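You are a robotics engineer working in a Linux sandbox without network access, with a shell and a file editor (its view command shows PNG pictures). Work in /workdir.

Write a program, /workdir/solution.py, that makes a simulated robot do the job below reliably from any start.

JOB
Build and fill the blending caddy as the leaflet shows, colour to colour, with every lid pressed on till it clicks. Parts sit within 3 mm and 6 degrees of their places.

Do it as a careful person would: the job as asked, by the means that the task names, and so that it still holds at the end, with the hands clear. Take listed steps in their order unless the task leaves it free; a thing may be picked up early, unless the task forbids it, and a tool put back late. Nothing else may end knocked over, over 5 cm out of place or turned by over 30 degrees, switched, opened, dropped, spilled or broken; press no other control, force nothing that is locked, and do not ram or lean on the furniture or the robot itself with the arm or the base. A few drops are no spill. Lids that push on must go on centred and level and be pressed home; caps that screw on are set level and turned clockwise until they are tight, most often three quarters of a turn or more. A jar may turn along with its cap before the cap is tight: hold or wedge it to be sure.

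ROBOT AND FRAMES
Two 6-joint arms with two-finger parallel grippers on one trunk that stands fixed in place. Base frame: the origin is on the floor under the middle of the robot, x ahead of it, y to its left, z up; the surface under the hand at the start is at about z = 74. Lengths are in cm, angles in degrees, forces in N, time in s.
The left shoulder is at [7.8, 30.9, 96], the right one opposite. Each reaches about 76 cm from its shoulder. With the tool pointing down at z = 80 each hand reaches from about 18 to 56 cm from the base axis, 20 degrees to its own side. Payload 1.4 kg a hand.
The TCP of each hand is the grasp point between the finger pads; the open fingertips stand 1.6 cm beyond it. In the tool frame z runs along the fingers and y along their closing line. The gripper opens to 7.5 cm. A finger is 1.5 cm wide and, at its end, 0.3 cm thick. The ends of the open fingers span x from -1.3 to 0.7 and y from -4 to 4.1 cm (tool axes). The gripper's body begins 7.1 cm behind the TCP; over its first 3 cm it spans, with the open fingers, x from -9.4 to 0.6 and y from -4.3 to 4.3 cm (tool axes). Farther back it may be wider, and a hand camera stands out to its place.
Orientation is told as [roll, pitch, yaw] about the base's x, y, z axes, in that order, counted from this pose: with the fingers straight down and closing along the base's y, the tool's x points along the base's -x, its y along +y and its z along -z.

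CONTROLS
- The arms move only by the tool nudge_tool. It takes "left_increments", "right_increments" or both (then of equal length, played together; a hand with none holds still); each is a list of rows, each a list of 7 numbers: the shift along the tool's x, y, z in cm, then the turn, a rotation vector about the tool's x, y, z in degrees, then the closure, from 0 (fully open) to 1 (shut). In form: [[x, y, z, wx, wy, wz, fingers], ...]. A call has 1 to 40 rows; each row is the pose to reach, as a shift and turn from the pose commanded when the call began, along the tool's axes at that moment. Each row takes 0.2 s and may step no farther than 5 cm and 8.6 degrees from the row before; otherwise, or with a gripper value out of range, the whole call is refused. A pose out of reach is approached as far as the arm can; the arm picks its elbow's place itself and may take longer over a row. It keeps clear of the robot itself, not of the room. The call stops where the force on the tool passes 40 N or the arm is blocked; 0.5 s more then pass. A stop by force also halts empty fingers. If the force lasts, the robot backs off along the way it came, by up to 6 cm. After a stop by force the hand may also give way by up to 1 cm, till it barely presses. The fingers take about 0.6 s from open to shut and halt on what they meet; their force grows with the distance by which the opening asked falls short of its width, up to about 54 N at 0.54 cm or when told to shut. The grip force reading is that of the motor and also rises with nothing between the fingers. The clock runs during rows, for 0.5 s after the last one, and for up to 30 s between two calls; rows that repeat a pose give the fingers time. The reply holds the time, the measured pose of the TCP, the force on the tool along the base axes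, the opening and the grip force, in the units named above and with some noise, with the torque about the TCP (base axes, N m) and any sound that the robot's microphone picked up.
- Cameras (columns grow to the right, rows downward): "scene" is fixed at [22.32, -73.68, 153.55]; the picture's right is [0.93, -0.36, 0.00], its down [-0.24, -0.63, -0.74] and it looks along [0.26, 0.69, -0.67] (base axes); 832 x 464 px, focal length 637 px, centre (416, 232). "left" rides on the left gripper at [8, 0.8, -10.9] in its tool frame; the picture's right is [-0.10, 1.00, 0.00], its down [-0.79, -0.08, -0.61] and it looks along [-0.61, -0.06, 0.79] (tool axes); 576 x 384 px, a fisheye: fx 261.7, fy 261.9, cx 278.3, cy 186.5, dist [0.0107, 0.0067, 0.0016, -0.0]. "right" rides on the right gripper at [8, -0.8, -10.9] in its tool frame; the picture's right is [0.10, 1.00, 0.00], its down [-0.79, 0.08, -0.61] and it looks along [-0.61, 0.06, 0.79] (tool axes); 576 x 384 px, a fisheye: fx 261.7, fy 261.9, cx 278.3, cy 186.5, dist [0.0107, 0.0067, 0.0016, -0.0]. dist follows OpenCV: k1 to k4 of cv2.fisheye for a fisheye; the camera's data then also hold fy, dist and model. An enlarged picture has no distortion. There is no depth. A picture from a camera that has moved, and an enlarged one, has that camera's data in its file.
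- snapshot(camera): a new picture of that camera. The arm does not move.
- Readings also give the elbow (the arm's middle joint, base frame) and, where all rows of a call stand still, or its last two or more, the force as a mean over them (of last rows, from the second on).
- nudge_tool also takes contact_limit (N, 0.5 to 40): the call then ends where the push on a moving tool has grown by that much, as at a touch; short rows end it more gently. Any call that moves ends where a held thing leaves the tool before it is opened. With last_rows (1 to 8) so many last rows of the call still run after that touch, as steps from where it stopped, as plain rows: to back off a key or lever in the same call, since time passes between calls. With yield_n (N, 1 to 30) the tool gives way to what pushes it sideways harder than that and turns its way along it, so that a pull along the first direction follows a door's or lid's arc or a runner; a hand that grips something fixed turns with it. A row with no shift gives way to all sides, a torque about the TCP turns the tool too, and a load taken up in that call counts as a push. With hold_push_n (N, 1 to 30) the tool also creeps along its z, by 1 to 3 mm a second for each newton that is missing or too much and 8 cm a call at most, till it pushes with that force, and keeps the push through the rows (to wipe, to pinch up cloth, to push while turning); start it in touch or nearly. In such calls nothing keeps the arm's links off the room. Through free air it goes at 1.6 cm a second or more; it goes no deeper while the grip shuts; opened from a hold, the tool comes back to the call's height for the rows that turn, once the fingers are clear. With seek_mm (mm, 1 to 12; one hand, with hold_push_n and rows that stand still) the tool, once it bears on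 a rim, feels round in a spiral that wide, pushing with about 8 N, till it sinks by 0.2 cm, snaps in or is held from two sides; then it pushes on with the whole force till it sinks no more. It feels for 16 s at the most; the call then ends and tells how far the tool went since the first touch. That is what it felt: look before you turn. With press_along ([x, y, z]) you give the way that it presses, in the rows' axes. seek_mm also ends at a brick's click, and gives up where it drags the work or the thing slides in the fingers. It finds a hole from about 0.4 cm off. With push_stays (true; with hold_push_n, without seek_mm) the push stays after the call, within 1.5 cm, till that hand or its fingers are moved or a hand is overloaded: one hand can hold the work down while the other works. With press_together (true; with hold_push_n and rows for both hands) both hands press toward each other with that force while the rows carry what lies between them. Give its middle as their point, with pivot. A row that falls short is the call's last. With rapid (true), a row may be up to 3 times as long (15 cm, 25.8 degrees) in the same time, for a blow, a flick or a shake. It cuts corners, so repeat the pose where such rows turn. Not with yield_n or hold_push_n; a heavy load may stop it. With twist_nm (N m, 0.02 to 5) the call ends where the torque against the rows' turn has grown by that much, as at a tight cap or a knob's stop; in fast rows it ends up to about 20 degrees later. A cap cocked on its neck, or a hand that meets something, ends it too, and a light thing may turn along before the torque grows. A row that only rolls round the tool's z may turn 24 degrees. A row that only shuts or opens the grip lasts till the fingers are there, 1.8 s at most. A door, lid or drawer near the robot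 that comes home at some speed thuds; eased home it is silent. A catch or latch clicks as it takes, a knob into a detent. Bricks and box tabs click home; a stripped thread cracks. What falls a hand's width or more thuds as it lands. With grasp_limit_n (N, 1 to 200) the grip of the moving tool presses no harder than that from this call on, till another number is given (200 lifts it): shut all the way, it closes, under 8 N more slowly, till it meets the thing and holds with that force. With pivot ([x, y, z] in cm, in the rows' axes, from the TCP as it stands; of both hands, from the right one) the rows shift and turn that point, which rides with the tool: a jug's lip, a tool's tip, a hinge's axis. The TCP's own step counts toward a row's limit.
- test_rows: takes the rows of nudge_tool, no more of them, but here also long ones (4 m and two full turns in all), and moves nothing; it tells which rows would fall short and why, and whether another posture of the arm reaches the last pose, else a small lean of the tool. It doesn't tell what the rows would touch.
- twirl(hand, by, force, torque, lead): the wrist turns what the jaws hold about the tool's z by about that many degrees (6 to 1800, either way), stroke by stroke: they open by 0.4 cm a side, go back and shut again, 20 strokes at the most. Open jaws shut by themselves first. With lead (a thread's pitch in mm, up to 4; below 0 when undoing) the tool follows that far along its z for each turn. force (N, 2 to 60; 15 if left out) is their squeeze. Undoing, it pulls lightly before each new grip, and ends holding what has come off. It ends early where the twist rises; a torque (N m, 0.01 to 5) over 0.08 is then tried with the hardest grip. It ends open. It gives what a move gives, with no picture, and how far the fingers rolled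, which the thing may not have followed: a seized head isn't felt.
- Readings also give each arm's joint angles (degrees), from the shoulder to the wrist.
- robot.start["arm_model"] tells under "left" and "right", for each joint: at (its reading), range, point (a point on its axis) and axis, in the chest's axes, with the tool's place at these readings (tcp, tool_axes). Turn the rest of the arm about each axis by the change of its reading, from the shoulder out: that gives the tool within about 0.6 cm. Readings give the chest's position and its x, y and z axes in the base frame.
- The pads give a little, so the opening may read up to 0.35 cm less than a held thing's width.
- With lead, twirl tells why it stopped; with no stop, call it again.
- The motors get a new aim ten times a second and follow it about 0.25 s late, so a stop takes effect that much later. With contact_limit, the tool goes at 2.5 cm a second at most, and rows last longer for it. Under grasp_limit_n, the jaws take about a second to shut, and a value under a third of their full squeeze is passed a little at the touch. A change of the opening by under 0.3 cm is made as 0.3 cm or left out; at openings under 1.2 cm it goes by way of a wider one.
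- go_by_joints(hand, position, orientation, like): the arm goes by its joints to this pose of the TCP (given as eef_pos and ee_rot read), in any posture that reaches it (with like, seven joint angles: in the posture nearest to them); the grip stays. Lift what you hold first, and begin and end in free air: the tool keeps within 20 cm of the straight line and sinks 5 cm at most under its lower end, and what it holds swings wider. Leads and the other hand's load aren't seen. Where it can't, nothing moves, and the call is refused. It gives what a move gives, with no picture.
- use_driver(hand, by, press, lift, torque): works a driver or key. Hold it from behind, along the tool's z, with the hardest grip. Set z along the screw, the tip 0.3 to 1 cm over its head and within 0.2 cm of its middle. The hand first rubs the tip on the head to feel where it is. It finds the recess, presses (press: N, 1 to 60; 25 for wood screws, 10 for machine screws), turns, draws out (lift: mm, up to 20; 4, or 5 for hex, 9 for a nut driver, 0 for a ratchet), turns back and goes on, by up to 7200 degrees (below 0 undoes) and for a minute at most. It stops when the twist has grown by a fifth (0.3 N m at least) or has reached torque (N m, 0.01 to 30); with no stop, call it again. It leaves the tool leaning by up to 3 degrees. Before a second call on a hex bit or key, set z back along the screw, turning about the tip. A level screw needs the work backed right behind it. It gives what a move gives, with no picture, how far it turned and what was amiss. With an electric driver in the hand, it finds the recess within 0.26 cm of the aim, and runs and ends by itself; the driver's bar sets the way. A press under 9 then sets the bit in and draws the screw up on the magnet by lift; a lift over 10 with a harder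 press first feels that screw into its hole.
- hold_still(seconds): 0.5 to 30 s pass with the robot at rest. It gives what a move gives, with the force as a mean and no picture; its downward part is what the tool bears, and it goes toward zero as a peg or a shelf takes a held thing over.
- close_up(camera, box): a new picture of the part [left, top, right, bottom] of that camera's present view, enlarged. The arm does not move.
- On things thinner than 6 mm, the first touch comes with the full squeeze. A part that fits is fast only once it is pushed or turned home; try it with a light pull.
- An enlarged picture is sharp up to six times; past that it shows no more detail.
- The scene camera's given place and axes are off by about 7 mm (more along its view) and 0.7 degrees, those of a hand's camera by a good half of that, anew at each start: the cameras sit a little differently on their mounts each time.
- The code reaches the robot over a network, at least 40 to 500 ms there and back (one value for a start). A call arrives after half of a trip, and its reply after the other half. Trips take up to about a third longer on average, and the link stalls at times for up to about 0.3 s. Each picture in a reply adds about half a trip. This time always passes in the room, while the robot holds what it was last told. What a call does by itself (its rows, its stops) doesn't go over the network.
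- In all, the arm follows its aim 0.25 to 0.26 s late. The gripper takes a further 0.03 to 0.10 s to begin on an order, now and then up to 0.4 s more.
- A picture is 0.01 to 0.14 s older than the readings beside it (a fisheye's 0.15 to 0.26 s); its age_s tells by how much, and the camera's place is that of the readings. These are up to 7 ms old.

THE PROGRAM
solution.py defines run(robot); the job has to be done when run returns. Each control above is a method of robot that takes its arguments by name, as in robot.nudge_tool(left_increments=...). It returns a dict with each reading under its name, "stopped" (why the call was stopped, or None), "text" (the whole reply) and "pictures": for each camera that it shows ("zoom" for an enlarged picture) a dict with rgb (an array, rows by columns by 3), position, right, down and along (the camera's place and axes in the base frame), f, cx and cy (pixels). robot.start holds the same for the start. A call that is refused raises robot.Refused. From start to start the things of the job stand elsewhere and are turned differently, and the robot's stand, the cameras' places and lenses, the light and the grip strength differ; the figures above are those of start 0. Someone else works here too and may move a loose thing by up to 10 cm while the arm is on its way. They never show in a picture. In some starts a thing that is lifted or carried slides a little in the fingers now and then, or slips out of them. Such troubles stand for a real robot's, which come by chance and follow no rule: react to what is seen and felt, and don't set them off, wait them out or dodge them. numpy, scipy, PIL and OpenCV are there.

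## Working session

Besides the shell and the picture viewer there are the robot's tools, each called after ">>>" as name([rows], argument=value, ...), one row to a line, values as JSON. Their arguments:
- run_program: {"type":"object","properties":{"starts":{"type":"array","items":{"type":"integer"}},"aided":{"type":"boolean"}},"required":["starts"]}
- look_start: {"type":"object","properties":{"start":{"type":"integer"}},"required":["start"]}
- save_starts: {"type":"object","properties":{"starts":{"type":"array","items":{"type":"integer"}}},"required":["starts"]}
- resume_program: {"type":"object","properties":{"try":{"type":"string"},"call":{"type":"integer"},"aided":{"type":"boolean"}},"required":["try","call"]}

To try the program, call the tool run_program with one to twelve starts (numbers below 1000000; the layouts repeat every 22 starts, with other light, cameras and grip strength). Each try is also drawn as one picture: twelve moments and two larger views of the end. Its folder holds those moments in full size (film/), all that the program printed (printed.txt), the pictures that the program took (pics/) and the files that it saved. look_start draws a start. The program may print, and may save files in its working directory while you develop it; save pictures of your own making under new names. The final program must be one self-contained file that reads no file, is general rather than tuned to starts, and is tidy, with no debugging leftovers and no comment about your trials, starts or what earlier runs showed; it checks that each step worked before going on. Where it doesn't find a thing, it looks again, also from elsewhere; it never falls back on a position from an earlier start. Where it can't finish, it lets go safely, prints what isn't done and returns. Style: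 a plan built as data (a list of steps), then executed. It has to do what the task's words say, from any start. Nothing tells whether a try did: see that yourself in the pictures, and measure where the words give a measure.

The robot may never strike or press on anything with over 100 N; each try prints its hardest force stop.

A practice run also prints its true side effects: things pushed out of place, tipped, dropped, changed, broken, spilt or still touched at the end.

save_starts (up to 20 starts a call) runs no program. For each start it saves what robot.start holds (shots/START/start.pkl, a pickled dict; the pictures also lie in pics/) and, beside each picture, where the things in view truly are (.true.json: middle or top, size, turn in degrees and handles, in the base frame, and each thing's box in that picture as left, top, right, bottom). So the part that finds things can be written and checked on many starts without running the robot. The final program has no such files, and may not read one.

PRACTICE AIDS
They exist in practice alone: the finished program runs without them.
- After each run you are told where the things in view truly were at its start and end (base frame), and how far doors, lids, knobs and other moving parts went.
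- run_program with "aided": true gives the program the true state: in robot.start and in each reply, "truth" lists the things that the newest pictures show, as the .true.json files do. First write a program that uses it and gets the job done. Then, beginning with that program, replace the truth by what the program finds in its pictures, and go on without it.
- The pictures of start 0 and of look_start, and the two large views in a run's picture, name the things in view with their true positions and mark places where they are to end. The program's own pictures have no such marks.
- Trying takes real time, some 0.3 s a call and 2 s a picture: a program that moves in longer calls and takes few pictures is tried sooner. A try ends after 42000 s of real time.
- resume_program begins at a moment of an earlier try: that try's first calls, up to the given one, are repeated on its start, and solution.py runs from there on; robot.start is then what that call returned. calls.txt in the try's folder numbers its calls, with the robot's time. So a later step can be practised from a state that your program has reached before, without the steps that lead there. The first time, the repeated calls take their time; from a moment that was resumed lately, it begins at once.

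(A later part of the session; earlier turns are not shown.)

```bash
cd /workdir; cat src/70_planner.py; cat src/55_parts.py
```

```text
# ---------------------------------------------------------------- planning

CHANCE = np.random.default_rng(0)


@dataclass
class Grip:
    """A way to take a thing: the tool's pose in the thing's frame, and the gap before and after closing."""
    arm: Arm
    G: np.ndarray
    width: float
    opening: float
    cost: float
    out: np.ndarray = None  # the direction from which the hand comes and in which it leaves
    direct: bool = True     # the thing goes to its seat without being laid down on the way


@dataclass
class Place:
    T: np.ndarray
    cost: float


def cost_of(option):
    return option.cost


def turns_of(kind):
    return [pose(rot(Z * 2 * math.pi * k / kind.turns)) for k in range(kind.turns)]


def nearest_turn(kind, T, like):
    """Of the poses that look the same as T, the one that is nearest to another."""
    return min((T @ turn for turn in turns_of(kind)), key=lambda U: norm(between(U, like)[3:]))


def depth_of(tool, part):
    """How far the fingertips reach below the top of a part."""
    return apply(part.T, part.shape.points)[:, 2].max() - apply(tool, FINGERTIP)[:, 2].min()


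class Planner:
    """Judges poses and paths of a hand among the things that are there.

    Its margins grow with care; whim adds chance to its costs, so that a new try need not repeat a failed one.
    """

    def __init__(self, scene, without=(), care=1.0, whim=0.0):
        self.scene, self.ground, self.things = scene, scene.ground(), scene.things(without)
        self.care, self.whim = care, whim

    @staticmethod
    def leeway(arm, q, gap):
        """How far a posture keeps from the joints' stops and from the trunk, in usual margins."""
        hand = apply(chain(arm.root, q)[0], hand_shape(gap).points)
        return min(slack(q) / rad(3), (clearance(hand, TRUNK) + 0.3) / 0.6)

    def reaches(self, arm, q, gap):
        return slack(q) > 0 and self.leeway(arm, q, gap) > self.care

    def strain(self, arm, T, gap, lift):
        """How awkward it is to stand at T with this opening and to rise from there."""
        gap, postures = round(gap, 1), [arm.joints(T), arm.joints(raised(T, lift))]
        if not all(self.reaches(arm, q, gap) for q in postures):
            return math.inf
        hand = hand_shape(gap)
        clear = min(room(self.ground, hand, T) + 0.4, room(self.things, hand, T) + 0.3)
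        if clear < 0.3 * self.care:
            return math.inf
        return (0.4 * (rad(12) / min(map(slack, postures))) ** 2 + (0.45 / clear) ** 3 + 0.2 * postures[0][5] ** 2
                + (tilt_of(T @ pose(DOWN)) / rad(25)) ** 2 + self.whim * CHANCE.random())

    def grips(self, arm, part, lying):
        """The ways in which a hand can take a part that is lying at this pose."""
        for (yaw, width, tips, bite), turn in itertools.product(part.kind.pinches, turns_of(part.kind)):
            frame = lying @ turn @ flat(0, 0, tips + bite / 2, yaw)
            across = frame[:3, 1].copy()
            if abs(across[2]) > 0.6:
                continue
            ahead = unit(np.cross(across, Z))
            frame[:3, :3] = np.c_[ahead, across, np.cross(ahead, across)]
            for pitch in rad(np.arange(-60, 61, 5)):
                best = Grip(arm, None, width, 0, math.inf)
                for higher, spare in itertools.product((0, 0.25, 0.35 * bite), (1.4, 0.9, 0.6)):
                    T = frame @ pinch(Z * (higher - bite / 2), 0, pitch, bite - higher)
                    cost = 0.4 / spare + 4 * higher + part.kind.pinches[0][2] - tips
                    if slack(arm.joints(T)) < 0:
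                        break
                    if cost + 0.3 < best.cost:
                        cost += self.strain(arm, T, width + spare, part.kind.entry + 2.5)
                        best = min(best, Grip(arm, inv(lying) @ T, width, width + spare, cost), key=cost_of)
                if best.G is not None:
                    yield best

    def way_out(self, part, grip):
        """Straight up, or else back along the fingers, if nothing is in the way of the hand and the part."""
        if part.middle[2] > LEVELS[-1] - 1:
            return Z
        movers = ((hand_shape(round(grip.opening, 1)), part.T @ grip.G), (part.shape, part.T))
        for out in (Z, -(part.T @ grip.G)[:3, 2]):
            rooms = np.array([[room(self.things, shape, shift(out * k) @ T) for shape, T in movers] for k in range(7)])
            if (rooms > np.minimum(rooms[0], 0) - 0.25).all():
                return out
        return None

    def setting(self, arm, part, G, width):
        """The easiest way round in which a part held by G goes to its seat, in the base's frame."""
        options, lift = [], 0.25 * (part.kind is CUBE)
        grazing = max(0, 0.6 - unit(apply(G, arm.camera[:3, 3]) - part.centre)[2]) * (part.kind in (CUBE, LID))
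        for turn in turns_of(part.kind):
            seat = self.scene.seat_of(part) @ turn
            T = raised(self.scene.base.T @ seat, lift) @ G
            options.append(Place(seat, self.strain(arm, T, width + 0.5, part.kind.entry + 2) + 40 * grazing ** 2))
        return min(options, key=cost_of)

    def staging(self, arm, part, G, width):
        """The easiest pose, as nearly upright as may be, in which a part held by G is laid on the table."""
        best = Place(None, math.inf)
        for (rest, berths), turn in itertools.product(self.berths(part), turns_of(part.kind)):
            drop = max(0, 0.1 - apply(rest @ turn @ G, hand_shape(round(width, 1)).points)[:, 2].min())
            if drop > 0.9 or tilt_of(rest @ turn @ G @ pose(DOWN)) > rad(65):
                continue
            for berth in itertools.takewhile(lambda berth: berth.cost + 10 * drop + 2 < best.cost, berths):
                strain = self.strain(arm, raised(berth.T @ turn @ G, drop + 0.1), width + 0.6, 3)
                best = min(best, Place(berth.T @ turn, berth.cost + 10 * drop + strain), key=cost_of)
        return best

    @functools.lru_cache(1)
    def berths(self, part):
        """For each way of resting, the places where there is room for a part, the best first.

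        On its side it is righted most easily when its top does not point away from the robot.
        """
        seat, clearings, result = (self.scene.base.T @ part.seat)[:3, 3], self.scene.clearings(part), []
        for rest in part.rests():
            tilt, places = tilt_of(rest), []
            for (spot, depth), yaw in itertools.product(clearings, range(0, 360, 30)):
                T = flat(*spot, rad(yaw)) @ rest
                if depth[tuple(cell_of(apply(T, part.shape.points)).T)].min() > 0.8:
                    cost = tilt * (35 + 20 * max(0, T[0, 2] + 0.1) + 10 * CHANCE.random()) + 60 * (0.2 < tilt < 1.2)
                    places.append(Place(T, cost + 0.1 * norm(spot - seat)))
            result.append((rest, sorted(places, key=cost_of)))
        return result

    def best_grip(self, arms, part):
        """The grip that takes a part most easily to its seat or to where it can be taken anew, if there is one.

        A part that was seen too deep in what bears it is reckoned to lie higher.
        """
        best, least = None, math.inf
        for higher in (0, 0.4, 0.8):
            lying = raised(part.T, higher)
            grips = sorted((grip for arm in arms for grip in self.grips(arm, part, lying)), key=cost_of)
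            for direct, detour in ((True, 0), (False, 8 * (1 + part.regrips) ** 2)):
                sequel, known = self.setting if direct else self.staging, {}
                for grip in itertools.takewhile(lambda grip: grip.cost + detour < least, grips):
                    alike = (grip.arm.side, grip.width, *np.round(grip.G[2], 1))
                    if alike not in known:
                        known[alike] = detour + sequel(grip.arm, part, grip.G, grip.width).cost
                    out = self.way_out(part, grip) if grip.cost + known[alike] < least else None
                    if out is not None:
                        best, least = replace(grip, out=out, direct=direct), grip.cost + known[alike]
            if best:
                break
        return best

    def vantages(self, arms, point):
        """Postures in which a hand's camera looks down on a point, the easiest first and each from another side."""
        options, eyes = [], []
        for arm, yaw, pitch, height in itertools.product(arms, range(0, 360, 30), range(-45, 31, 15), (13, 18)):
            T = pinch(np.r_[point[:2], TABLE + 1], rad(yaw), rad(pitch), 0) @ shift(-Z * height)
            if room(self.things, hand_shape(OPEN), T) > 2.5:
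                options.append((self.strain(arm, T, OPEN, 0) + 0.1 * height, arm, T))
        for cost, arm, T in sorted(options, key=lambda option: option[0]):
            eye = apply(T, arm.camera[:3, 3])
            if cost < math.inf and all(norm(eye - other) > 11 for other in eyes):
                eyes.append(eye)
                yield arm, arm.joints(T)

    def way(self, arm, goal, load=None):
        """The postures of the lowest clear way to a goal posture."""
        gap = round(max(arm.gap, OPEN * (1 - arm.closure)), 1)
        moving = joined([(hand_shape(gap), np.eye(4))] + ([(load.shape, load.local)] if load else []))
        fixed = joined([(self.ground, np.eye(4)), (self.things, np.eye(4))])

        def over(q, height):
            T, out = raised(arm.pose_at(q), max(0, height - arm.pose_at(q)[2, 3])), rot(Z * q[0]) @ X
            tries = (arm.joints(shift(out * k) @ T) for k in sorted(range(-12, 9), key=abs))
            return next((p for p in tries if self.reaches(arm, p, gap)), q)

        def clear(q):
            """Near its ends, a way need not be much freer than they are."""
            T = arm.pose_at(q)
            need = min(1.5, *[end - 0.2 * abs(end) - 0.1 + 0.4 * norm(between(T, U)[:2]) for end, U in ends])
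            return self.leeway(arm, q, gap) > tightest and room(fixed, moving, T) > need

        ends = [(room(fixed, moving, T), T) for T in (arm.T, arm.pose_at(goal))]
        tightest = min(self.care, *[self.leeway(arm, q, gap) - 0.5 for q in (arm.q, goal)])
        lowest = min(arm.T[2, 3], arm.pose_at(goal)[2, 3])
        for rise, roundabout in itertools.product((0, 1.5, 3, 5, 7.5, 10, 13, 17, 22), (0, 1)):
            way = [arm.q, over(arm.q, lowest + rise), over(goal, lowest + rise), goal]
            if roundabout:
                middle = arm.pose_at((way[1] + way[2]) / 2)
                way.insert(2, over(arm.joints(shift((5, 0, 0)) @ middle), lowest + rise))
            legs = [(a, b) for a, b in zip(way, way[1:]) if norm(b - a) > 1e-3]
            if all(clear(q) for a, b in legs for q in arm.ramp(a, b, 1.5)):
                return [b for _, b in legs] or [goal]
        raise Trouble("there is no clear way for the arm")


def way_for_base(scene, roots, heading):
    """Poses along which to slide the base, keeping about its heading, until each arm reaches its share with ease."""
    depth = scene.vacant(scene.bare)
    rim = np.vstack([np.linspace(a, b, 14) for a, b, _ in Shape().sides((0, 0, 0), np.array((25.2, 13)))])
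    shares = (np.array([(x, POCKET_ROW, 0) for x in (-2 * PITCH, 2 * PITCH)]),
              np.array([(x, SLOT_ROW, 0) for x in (-SLOT_X, SLOT_X)]))
    start = np.r_[scene.base.T[:2, 3], yaw_of(scene.base.T)]

    def lay(points, places):
        c, s = np.cos(places[..., 2:]), np.sin(places[..., 2:])
        return np.stack([places[..., :1] + c * points[:, 0] - s * points[:, 1],
                         places[..., 1:2] + s * points[:, 0] + c * points[:, 1]], -1)

    def along(moves, count):
        t = np.linspace(0, 1, count + 1)[1:, None]
        return start + np.concatenate([moves[:, None, :3] * t, moves[:, None, :3] + moves[:, None, 3:] * t], 1)

    def cost(moves):
        places = along(moves, 8)
        cells = cell_of(lay(rim, places))
        squeezed = np.maximum(0, np.linspace(0.2, 2, 16) - depth[cells[..., 0], cells[..., 1]].min(2))
        total = 30 * (squeezed ** 2).sum(1) + 0.5 * norm(moves.reshape(-1, 2, 3) * (1, 1, 25), axis=2).sum(1)
        total += 20 * np.maximum(0, deg(np.abs(wrap(places[:, -1, 2] - heading))) - 20)
        for points, root in zip(shares, roots):
            points = lay(points, places[:, -1])
            total += (np.maximum(0, norm(points - root[:2], axis=2) - 45) ** 2).sum(1)
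            total += (np.maximum(0, 28 - points[..., 0]) ** 2).sum(1)
        return total

    random, sigma = np.random.default_rng(0), np.array([8, 4, 0.15] * 2)
    moves = np.vstack([np.zeros(6), random.normal((-6, 0, 0) * 2, sigma, (2500, 6))])
    for size in (0.4, 0.2, 0.1, 0.05):
        best = moves[np.argsort(cost(moves))[:20]]
        moves = np.vstack([best, np.repeat(best, 40, 0) + size * sigma * random.normal(size=(800, 6))])
    if cost(np.zeros((1, 6)))[0] < 1.3 * cost(best[:1])[0] + 40:
        return []
    return [flat(x, y, BASE_TOP, yaw) for x, y, yaw in along(best[:1], 6)[0]]


# ---------------------------------------------------------------- the parts

# The base's origin is the middle of its top; that of every other part is the middle of its foot.
MAT, BASE_TOP = TABLE + 0.9, TABLE + 2.0
PITCH, POCKET_ROW, SLOT_ROW, SLOT_X = 4.2, -2.9, 3.3, 11.2
POCKET_DEPTH, SLOT_DEPTH, CUBE_BODY, SHOULDER_HEIGHT, HANDLE = 0.6, 1.3, 1.4, 7.6, 5.37
COLUMNS = {colour: (k - 2) * PITCH for k, colour in enumerate(COLOURS)}


def base_shape():
    shape = Shape(0.3)
    shape.block((0, 0, -1), (25.2, 13, 2), "any", foot=False, weight=0.3)
    for colour in sorted(COLUMNS, key=lambda colour: abs(COLUMNS[colour])):
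        label = (COLUMNS[colour], -5.54, 0.03)
        shape.patch((COLUMNS[colour], POCKET_ROW, 0), (3.43, 3.43), "dark")
        shape.patch(label, (3, 1.2), colour)
        shape.tints.append((colour, corners((3, 1.2, 0.06), label)))
    for x in (-SLOT_X, SLOT_X):
        shape.patch((x, SLOT_ROW, 0), (1.085, 4.485), "dark")
    return shape.done()


def cube_shape(colour):
    shape = Shape(0.14)
    shape.block((0, 0, 0.7), (3.3, 3.3, 1.4), colour, radius=0.16)
    shape.block((0, 0, 1.5), (2.71, 2.71, 0.6), "dark", radius=0.085, foot=False)
    shape.seam((0, 0, 1.4), (2.71, 2.71), "dark")
    shape.block((0, 0, 1.89), (2.39, 2.39, 0.38), colour, radius=0.06, foot=False)
    shape.seam((0, 0, 1.8), (2.39, 2.39), colour)
    return shape.done(colour)


def lid_shape(colour):
    shape = Shape(0.14)
    shape.block((0, 0, 0.55), (3.3, 3.3, 1.1), colour, radius=0.07)
    shape.disc((0, 0, 1.125), 1.054, "light")
    shape.disc((0, 0, 1.125), 0.742, "light", sign=-1)
    return shape.done(colour)


def upright_shape():
    shape = Shape(0.18)
    shape.block((0, 0, 3.8), (0.98, 4.39, 7.6), "wood")
    shape.block((0, 0, 8.2), (0.98, 1.98, 1.2), "wood", foot=False)
    return shape.done("wood")


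def rail_shape():
    shape = Shape(0.25)
    shape.block((0, 0, 0.5), (24.8, 4.19, 1.0), "wood")
    for face, z in ((Z, 1), (-Z, 0)):
        for x in COLUMNS.values():
            shape.disc((x, 0, z), 0.845, "any", face)
        for x in (-SLOT_X, SLOT_X):
            shape.patch((x, 0, z), (1.15, 2.1), "any", face)
    return shape.done("wood")


def blender_shape(colour):
    shape = Shape(0.14)
    shape.drum(6.9, 7.5, 1.26, colour, (Z,))
    shape.drum(HANDLE, 6.9, 1.3, "wood", (-Z,))
    for point, along, out in shape.around(Z * 6.9, 1.26):
        shape.add(point, along, out, -Z, PAINT, colour)
    for point, along, out in shape.around(Z * 0.02, 0.36):
        shape.add(point, along, -Z, out, CORNER, "dark")
    for low, high in (((1.0, 0.7), (2.3, 0.68)), ((2.3, 0.68), (3.6, 0.6)), ((3.6, 0.6), (4.4, 0.66))):
        shape.flank(low, high, "dark")
    shape.column(0.6, HANDLE, 0.59)
    shape.column(0, 0.6, 0.36)
    return shape.done(colour)


@dataclass(frozen=True)
class Kind:
    """How a sort of part is handled."""
    turns: int      # the number of ways round that it fits
    entry: float    # the height above its place at which it first meets the caddy
    foot: float     # the height of its foot where it is laid out
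    pinches: tuple  # the ways to grip it, best first: turn of the jaws, width, height of the fingertips, length gripped
    squeeze: float  # newtons
    rests: tuple    # for each way that it can lie on the table: its turn from upright, in degrees about x and y


ANY_FACE = ((0, 0), (0, 90), (0, 180))
BOARD_PINCHES = tuple((yaw, width, tips, 2.0) for tips in (5.4, 2.8, 0.3)
                      for yaw, width in ((math.pi / 2, 0.98), (0, 4.39)))
CUBE = Kind(4, POCKET_DEPTH, MAT, ((0, 3.3, 0.6, 0.8),), 25, ANY_FACE)
LID = Kind(4, 0.68, MAT, ((0, 3.3, 0.22, 0.9),), 25, ANY_FACE)
UPRIGHT = Kind(2, SLOT_DEPTH, MAT, BOARD_PINCHES, 35, ((0, 0), (0, 90), (90, 0)))
RAIL = Kind(2, 1.2, MAT + 0.8, ((0, 4.19, -0.1, 1.2),), 45, ((0, 0),))
BLENDER = Kind(16, HANDLE, MAT + 1.4, ((0, 2.6, 5.75, 1.6), (0, 1.35, 1.2, 1.2)), 20, ((0, 82), (0, 55), (0, 180)))


@dataclass(eq=False)
class Part:
    """A part, its seat in the base's frame, what bears it there, and where it is: loose, in a hand or on the base."""
    name: str
    kind: Kind
    shape: Shape
    seat: np.ndarray
    support: str = ""
    local: np.ndarray = None
    carrier: object = None
    last: np.ndarray = None  # where it was when it went missing
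    regrips: int = 0         # how often it has been laid down on its way
    fast: bool = False       # it has been seen to sit in its place, and a lid has clicked

    @property
    def T(self):
        return self.local if self.carrier is None else self.carrier.T @ self.local

    def put(self, T, carrier=None):
        self.local, self.carrier = T if carrier is None else inv(carrier.T) @ T, carrier

    def lose(self):
        self.last, self.fast = self.middle, False
        self.put(None)

    @property
    def centre(self):
        return self.shape.vertices[0].mean(0)

    @property
    def middle(self):
        return apply(self.T, self.centre)

    def surroundings(self, margin):
        """The corners of a box that is larger than the part by a margin."""
        low, high = self.shape.points.min(0), self.shape.points.max(0)
        return apply(self.T, corners(high - low + 2 * margin * np.array((1, 1, 0.3)), (low + high) / 2))

    def touches(self, points, T):
        """Which points are in or right beside the part when it is at T."""
        return np.min([outside(points, solid) for solid in placed(self.shape.solids, T)], axis=0) < 0.25

    def rests(self):
        """Its poses in each way of lying, with its middle over the origin and its lowest point level with it."""
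        turns = [pose(rot(rad((*angles, 0)))) @ shift(-self.centre) for angles in self.kind.rests]
        return [raised(T, -apply(T, self.shape.points)[:, 2].min()) for T in turns]


def kit():
    """The parts that go on the base."""
    rail_height = SHOULDER_HEIGHT - SLOT_DEPTH
    for colour, x in COLUMNS.items():
        yield Part(f"{colour} cube", CUBE, cube_shape(colour), shift((x, POCKET_ROW, -POCKET_DEPTH)))
    for colour, x in COLUMNS.items():
        yield Part(f"{colour} lid", LID, lid_shape(colour), shift((x, POCKET_ROW, CUBE_BODY - POCKET_DEPTH)),
                   f"{colour} cube")
    for name, x in (("first upright", -SLOT_X), ("second upright", SLOT_X)):
        yield Part(name, UPRIGHT, upright_shape(), shift((x, SLOT_ROW, -SLOT_DEPTH)))
    yield Part("rail", RAIL, rail_shape(), shift((0, SLOT_ROW, rail_height)))
    for colour, x in COLUMNS.items():
        yield Part(f"{colour} blender", BLENDER, blender_shape(colour), shift((x, SLOT_ROW, rail_height + 1 - HANDLE)),
                   "rail")
```

```bash
cd /workdir; cat src/75_hands.py; cat src/50_arm.py
```

```text
# ---------------------------------------------------------------- looking

LOOKOUTS = rad([[25, 8, 84, 85, 0, 0], [10, 28, 65, 75, 0, 0], [-16, 28, 65, 75, 0, 0], [-42, 28, 65, 75, 0, 0],
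                [-32, 10, 84, 83, 0, 0]])
WIDE_BOX, FINGER_BOX = (110, 0, 446, 260), (180, 90, 376, 286)


class Hands:
    """Both arms: how they get about, and what they find out with their cameras."""

    def __init__(self, robot):
        self.robot = robot
        self.arms = [Arm(robot, side) for side in ("left", "right")]
        self.scene = Scene()
        self.base = self.scene.base
        self.heading = 0.0
        self.setbacks = 0

    def planner(self, without=(), care=1.0):
        return Planner(self.scene, without, care, whim=2.0 * self.setbacks)

    def load(self, arm):
        return next((part for part in self.scene.parts.values() if part.carrier is arm), None)

    def park(self, arm):
        if norm(arm.aim - arm.posture(REST)) > 0.1:
            arm.swing(self.planner(care=0.3).way(arm, arm.posture(REST), self.load(arm)))

    def travel(self, arm, q):
        self.park(self.arms[arm is self.arms[0]])
        load = self.load(arm)
        arm.swing(self.planner(care=0.3).way(arm, q, load), pace=2.5 if load else 3.5, rest=3)

    def check_hold(self, arm):
        part = self.load(arm)
        if part and arm.gap < 0.45:
            part.lose()
            raise Trouble(f"the {part.name} has slipped from the hand")

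    def back_off(self):
        """After a setback: lifts the hands clear, and gives up the place of whatever has left them."""
        for arm in self.arms:
            with contextlib.suppress(Trouble):
                arm.play([arm.aim] * 4)
            with contextlib.suppress(Trouble):
                self.check_hold(arm)
            if arm.T[2, 3] < TABLE + 18:
                with contextlib.suppress(Trouble):
                    arm.glide(raised(arm.T, 2 + (self.load(arm).kind.entry if self.load(arm) else 1)), lead=0)

    # ------------------------------------------------------------ from afar

    def sweep(self):
        """Wide views of the whole table, each with the arm that took it."""
        views = []
        for arm in self.arms:
            for q in LOOKOUTS + rad(CHANCE.normal(size=LOOKOUTS.shape) * (4, 1, 1, 0, 2, 8)) * min(self.setbacks, 1):
                arm.swing([arm.posture(q)], rest=3)
                views.append((arm, arm.enlarge(WIDE_BOX)))
                if arm.mount_share < 0.9 and q[0] < 0:
                    self.find_fingers(arm)
            arm.swing([arm.posture(REST)])
        return views

    @staticmethod
    def find_fingers(arm):
        """Measures how the camera sits on the hand."""
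        view = arm.enlarge(FINGER_BOX)
        view.T, view.eye, view.covers = view.held_at, view.held_at[:3, 3], []
        found = fit(view, fingers_shape(view.gap), np.eye(4), spread(0.4, 0.4, 0.25, 0.25))
        if found.good() and found.share > arm.mount_share:
            arm.mount, arm.mount_share = inv(found.T), found.share

    def find_base(self, view):
        """The best fit of the caddy anywhere in a view."""
        mounted = [part for part in self.scene.parts.values() if part.carrier is self.base]
        solids, caddy = self.scene.blockers(mounted + [self.base]), self.scene.caddy()
        fits = [fit(view, caddy, T, spread(0.8, 1.5, 3, 4), solids)
                for T in candidates(view, self.base.shape, shift(Z * BASE_TOP), GRID.reshape(-1, 3), 3)]
        return max(fits, key=lambda found: found.count, default=Fit(None))

    def calibrate(self, views):
        """Finds the offsets of the joints that make all views agree on one level base."""
        records = []
        for arm, view in views:
            found = self.find_base(arm.place(view))
            if found.good(0.75, 150):
                doubt = 4 * np.linalg.inv(found.information + 1e-6 * np.eye(6)) + spread(0.1, 0.1, 0.25, 0.25) ** 2
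                records.append((arm, view, inv(view.T) @ found.T, np.linalg.cholesky(np.linalg.inv(doubt)).T))
                self.base.put(found.T)
        if len({arm.side for arm, *_ in records}) < 2:
            raise Trouble("the base was not seen from both hands")

        def misses(x):
            self.arms[0].offsets, self.arms[1].offsets = x[:6], x[6:12]
            self.base.put(flat(x[12], x[13], BASE_TOP, x[14]))
            return np.concatenate([x[:12] / rad(2)] + [
                weight @ between(arm.pose_at(view.q) @ arm.mount @ view.held_at @ seen, self.base.T)
                for arm, view, seen, weight in records])

        first = np.r_[np.zeros(12), self.base.T[:2, 3], yaw_of(self.base.T)]
        misses(least_squares(misses, first, loss="soft_l1", f_scale=2).x)

    def survey(self):
        for arm in self.arms:
            arm.swing([arm.posture(REST)])
        views = self.sweep()
        if not all(arm.mount_share for arm in self.arms):
            raise Trouble("the fingers are not seen clearly")
        self.calibrate(views)
        self.heading = yaw_of(self.base.T)
        views = [arm.place(view) for arm, view in views]
        self.scene.chart(views)
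        self.scene.spot_all(views)

    def overlook(self, point, radius, count):
        """Views of the table round a point from several sides, each taken with an empty hand."""
        arms = [arm for arm in self.arms if not self.load(arm)]
        for arm, q in itertools.islice(self.planner().vantages(arms, point), count):
            self.travel(arm, q)
            yield arm.look(corners((2 * radius, 2 * radius, 0), (*point[:2], MAT)))

    def look_all_over(self):
        for arm in self.arms:
            self.park(arm)
        return [view for _, view in self.sweep()]

    def search(self, part):
        """Looks for a part round the place where it last was, and then wherever its colour shows."""
        def places():
            if part.last is not None:
                yield part.last, 14
            yield from ((point, 6) for point in self.scene.hints(part, self.look_all_over()))

        for point, radius in places():
            best = Fit(None)
            for view in self.overlook(point, radius, 3):
                best = max(best, self.scene.recognise(part, view, point, radius), key=evidence)
                if best.good(0.85, 150):
                    break
            if evidence(best) > 52:
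                return part.put(best.T)
        raise Trouble(f"the {part.name} is not to be found")

    def search_base(self):
        """Looks for the base, if it has gone missing."""
        def views():
            yield from self.overlook(self.base.last, 20, 2)
            yield from self.look_all_over()

        if self.base.last is None:
            return
        for view in views():
            found = self.find_base(view)
            if found.good(0.65, 120):
                self.base.last = None
                return self.base.put(levelled(found.T, BASE_TOP))
        raise Trouble("the base is not to be found")

    # ------------------------------------------------------------ from near by

    def see_caddy(self, view, first, without=(), awaited=None):
        """Fits the caddy to a view: the first from this side, or one that follows it."""
        others = [part for part in (*map(self.load, self.arms), *without) if part]
        solids = [solid for part in others + self.scene.loose() for solid in placed(part.shape.solids, part.T)]
        guess = levelled(self.base.T, BASE_TOP) if first else self.base.T
        caddy = self.scene.caddy(without, awaited)
        sigmas = (spread(0.15, 0.15, 0.4, 0.4), spread(0.6, 0.4, 1, 1.5), spread(1.2, 0.5, 1.5, 4),
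                  hinged(view.T[:3, :3], guess[:3, 3] - view.eye) @ spread(0.7, 0.7, 3, 2))
        best = Fit(None)
        for sigma in sigmas[1:] if first else sigmas[:2]:
            found = fit(view, caddy, guess, sigma, solids)
            best = found if found.share > best.share + 0.05 else best
            if best.good(0.72):
                break
        if not best.good(0.6 if first else 0.5):
            self.base.last = self.base.middle
            raise Trouble("the base is not where it was")
        self.base.put(best.T)

    def see_whole_caddy(self, arm, without=()):
        self.see_caddy(arm.look(apply(self.base.T, self.base.shape.points)), True, without)

    def see_held(self, view, part):
        """Fits a held part, which may have slid or swung between the fingers; says whether it is seen."""
        arm, solids, before = part.carrier, self.scene.blockers(), part.T
        closing, pads = arm.T[:3, 1], apply(arm.T, Z)
        self.check_hold(arm)

        def tried(view, T, slide, swing):
            sigma = hinged(arm.T[:3, :3], T[:3, 3] - pads) * (slide, 0.08, slide, rad(1), rad(swing), rad(1))
            found = fit(view, part.shape, T, sigma, solids, glare=0.3)
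            found.share *= clearance(apply(inv(found.T) @ arm.T, BETWEEN_PADS), part.shape.solids) < 0.15
            return found

        best = tried(view, before, 0.15, 2)
        if not best.good(0.85, 20):
            best = max(best, tried(view, before, 0.5, 10), key=merit)
        if not best.good(0.8, 20):
            wide = arm.look(part.surroundings(4))
            other = max((tried(wide, raised(turned(before, closing * rad(swing), pads), -slide), 0.5, 8)
                         for swing in range(-90, 91, 15) for slide in (0, 1.2)), key=merit)
            if merit(other) > merit(tried(wide, best.T, 0.15, 2)) + 0.05:
                best = other
        if best.good(0.62, 20):
            part.put(nearest_turn(part.kind, best.T, before), arm)
        if apart(before, part.T) > 1.5:
            raise Trouble(f"the {part.name} has shifted in the hand")
        return best.good(0.62, 20)

    def see_loose(self, view, part):
        """Fits a loose part to a near view; says whether it is there."""
        solids = self.scene.blockers([part])
        sigma = spread(0.5, 0.3, 4 if part.kind in (CUBE, LID) else 1.2, 2 if part.kind is RAIL else 6)
        best = fit(view, part.shape, part.T, sigma, solids)
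        if not best.good(0.7 if part.kind in (BLENDER, UPRIGHT) else 0.85):
            best = max(best, self.scene.recognise(part, view, part.middle, 3.5), key=evidence)
        if best.good(0.62, 45):
            part.put(nearest_turn(part.kind, fit(view, part.shape, best.T, 0.5 * sigma, solids, False).T, part.T))
        return best.good(0.62, 45)

    def see_neighbours(self, view, part):
        for other in self.scene.loose([part]):
            if other.kind is not RAIL and norm(other.middle - part.middle) < 9 and view.shows(other.middle)[0]:
                found = fit(view, other.shape, other.T, spread(0.6, 0.3, 3, 6), self.scene.blockers([other]))
                if found.good(0.8, 40):
                    other.put(found.T)

    def see_seated(self, view, part):
        """Fits a part that has been set on the caddy; gives the fit and how far it is from its seat."""
        self.see_caddy(view, False, [part])
        solids, seat = self.scene.blockers([part]), self.base.T @ self.scene.seat_of(part)
        steps = hinged(np.eye(3), part.T[:3, 3] - part.middle)
        found = fit(view, part.shape, part.T, steps @ spread(0.12, 0.15, 1.5, 1.5), solids, glare=0.2)
        if not found.good(0.85):
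            loose = fit(view, part.shape, part.T, steps @ spread(0.3, 0.4, 6, 4), solids, glare=0.2)
            found = loose if loose.share > found.share + 0.1 else found
        found.T = nearest_turn(part.kind, found.T, seat)
        return found, between(seat, found.T) * (1, 1, 1, 1, 1, part.kind is not BLENDER)


# ---------------------------------------------------------------- the arms

REST = rad([35, 0, 100, 70, 0, 0])
STIFFNESS = np.array([400, 400, 450, 27, 27, 27])  # N m per radian


class Arm:
    """One arm with its camera. Poses are true ones: the readings corrected by what the camera has seen."""

    def __init__(self, robot, side):
        self.robot, self.side = robot, side
        self.sign = 1 if side == "left" else -1
        self.root = np.add(robot.start["arm_model"][side]["point"][0], robot.start["chest position"])
        self.root[2] += robot.start["arm_model"][side]["point"][1][2] - robot.start["arm_model"][side]["point"][0][2]
        self.lens = robot.start["pictures"][side]
        self.offsets, self.mount, self.mount_share, self.white = np.zeros(6), np.eye(4), 0.0, None
        self.closure, self.heard = 0.0, ""
        self.read(robot.start)
        self.camera = inv(self.as_read) @ camera_pose(self.lens)
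        self.aim = self.q.copy()

    def read(self, reply):
        self.reply = reply
        angles = reply[self.side + "_ee_rot"]
        self.as_read = pose(Rotation.from_euler("xyz", angles, degrees=True).as_matrix() @ DOWN,
                            reply[self.side + "_eef_pos"])
        self.q = solve(self.root, self.as_read)
        self.gap = reply[self.side + "_finger_gap"]
        self.force = np.array(reply.get(self.side + "_mean force", reply[self.side + "_wrist_force"]))
        self.heard += "".join(line for line in reply["text"].splitlines() if line.startswith("heard"))

    def pose_at(self, q):
        return chain(self.root, q + self.offsets)[0]

    @property
    def T(self):
        return self.pose_at(self.q)

    def joints(self, T):
        return solve(self.root, T) - self.offsets

    def posture(self, q):
        """A posture that is told for the left arm, mirrored for the right one."""
        return q * (self.sign, 1, 1, 1, self.sign, self.sign)

    def play(self, path, **options):
        """Sends joint aims, one for each row."""
        for first in range(0, len(path), 40):
            back = inv(chain(self.root, self.aim)[0])
            steps = [back @ chain(self.root, q)[0] for q in path[first:first + 40]]
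            rows = [[*map(float, np.r_[S[:3, 3], deg(rotvec(S[:3, :3])), self.closure])] for S in steps]
            try:
                reply = self.robot.nudge_tool(**{self.side + "_increments": rows}, **options)
            except self.robot.Refused as refusal:
                raise Trouble(f"a move was refused: {refusal}") from None
            self.read(reply)
            self.aim = np.array(path[first:first + 40][-1])
            if reply["stopped"] or "out of reach" in reply["text"]:
                self.aim = self.q.copy()
                raise Trouble(reply["stopped"] or "a pose is out of reach")

    def ramp(self, start, end, pace):
        """Rows from one posture to another, eased at both ends; pace is the longest step in cm."""
        poses = [chain(self.root, q)[0] for q in np.linspace(start, end, 9)]
        steps = np.array([between(a, b) for a, b in zip(poses, poses[1:])])
        length = 8 * max(norm(steps[:, :3], axis=1).max() / pace, norm(steps[:, 3:], axis=1).max() / rad(7.5))
        speeds = np.minimum(1, 0.4 * (1 + np.minimum(*[np.arange(int(length) + 3)[::k] for k in (1, -1)])))
        return list(start + np.outer(np.cumsum(speeds) / speeds.sum(), end - start))

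    def swing(self, postures, pace=3.5, rest=2):
        path = []
        for q in postures:
            path += self.ramp(path[-1] if path else self.aim, q, pace)
        self.play(path + path[-1:] * rest)

    def glide(self, T, pace=0.8, rest=3, lead=1.0, **options):
        """A straight move, which keeps this much of the lead that the aim has over the joints."""
        start, step, ahead = self.T, between(self.T, T), self.aim - self.q
        count = int(max(norm(step[:3]) / pace, norm(step[3:]) / rad(4), abs(1 - lead) * norm(ahead) / rad(4))) + 1
        path = [self.joints(moved(start, step * t)) + ahead * (1 + (lead - 1) * t)
                for t in np.arange(1, count + 1) / count]
        self.play(path + path[-1:] * rest, **options)

    def settle(self, T, point, tolerance, tries=4):
        """Works off what friction leaves, until a point of the tool is that close to where T has it."""
        for _ in range(tries):
            step = between(self.T @ shift(point), T @ shift(point))
            if norm(step * (1, 1, 0.5, 3, 3, 3)) < tolerance:
                break
            self.play([self.aim + 0.8 * (self.joints(T) - self.q)] * 3)

    def open_to(self, gap):
        self.closure = float(np.clip(1 - gap / OPEN, 0, 1))
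        self.play([self.aim] * 4)

    def grip(self, width, squeeze):
        self.closure = 1.0
        self.play([self.aim] * 7, grasp_limit_n=squeeze)
        if not -0.4 < self.gap - width < 0.3:
            raise Trouble(f"the fingers stopped at {self.gap:.1f} cm instead of {width:.1f}")

    def torques(self, q, force):
        """What the joints bear, in N m, while the fingertips exert this force."""
        lever = 1.6 * self.pose_at(q)[:3, 2]
        return jacobian(self.root, q).T @ np.r_[force, np.cross(lever, force)] / 100

    def look(self, points):
        """An enlarged picture from the hand's camera that holds these points."""
        rays = unit(apply(inv(self.T @ self.mount @ self.camera), np.atleast_2d(points)))
        pixels = unit(rays[:, :2]) * np.arccos(rays[:, 2:]) * self.lens["f"] + (self.lens["cx"], self.lens["cy"])
        size = np.array(self.lens["rgb"].shape[1::-1])
        low, high = np.clip(pixels.min(0), 0, size), np.clip(pixels.max(0), 0, size)
        half = np.clip((high - low).max() / 2 + 8, 48, 170)
        middle = np.clip((low + high) / 2, half, size - half)
        return self.enlarge(np.r_[middle - half, middle + half])

    def enlarge(self, box):
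        picture = self.robot.close_up(camera=self.side, box=[int(round(edge)) for edge in box])["pictures"]["zoom"]
        if self.white is None:
            self.white = white_of(picture["rgb"])
        view = View(picture, self.white)
        view.q, view.gap, view.held_at = self.q.copy(), self.gap, inv(self.as_read) @ camera_pose(picture)
        return self.place(view)

    def place(self, view):
        """Puts the view's camera where the present calibration says that it was."""
        tool = self.pose_at(view.q)
        view.T = tool @ self.mount @ view.held_at
        view.eye, view.covers = view.T[:3, 3], placed(hand_shape(round(view.gap, 1)).solids, tool)
        return view
```

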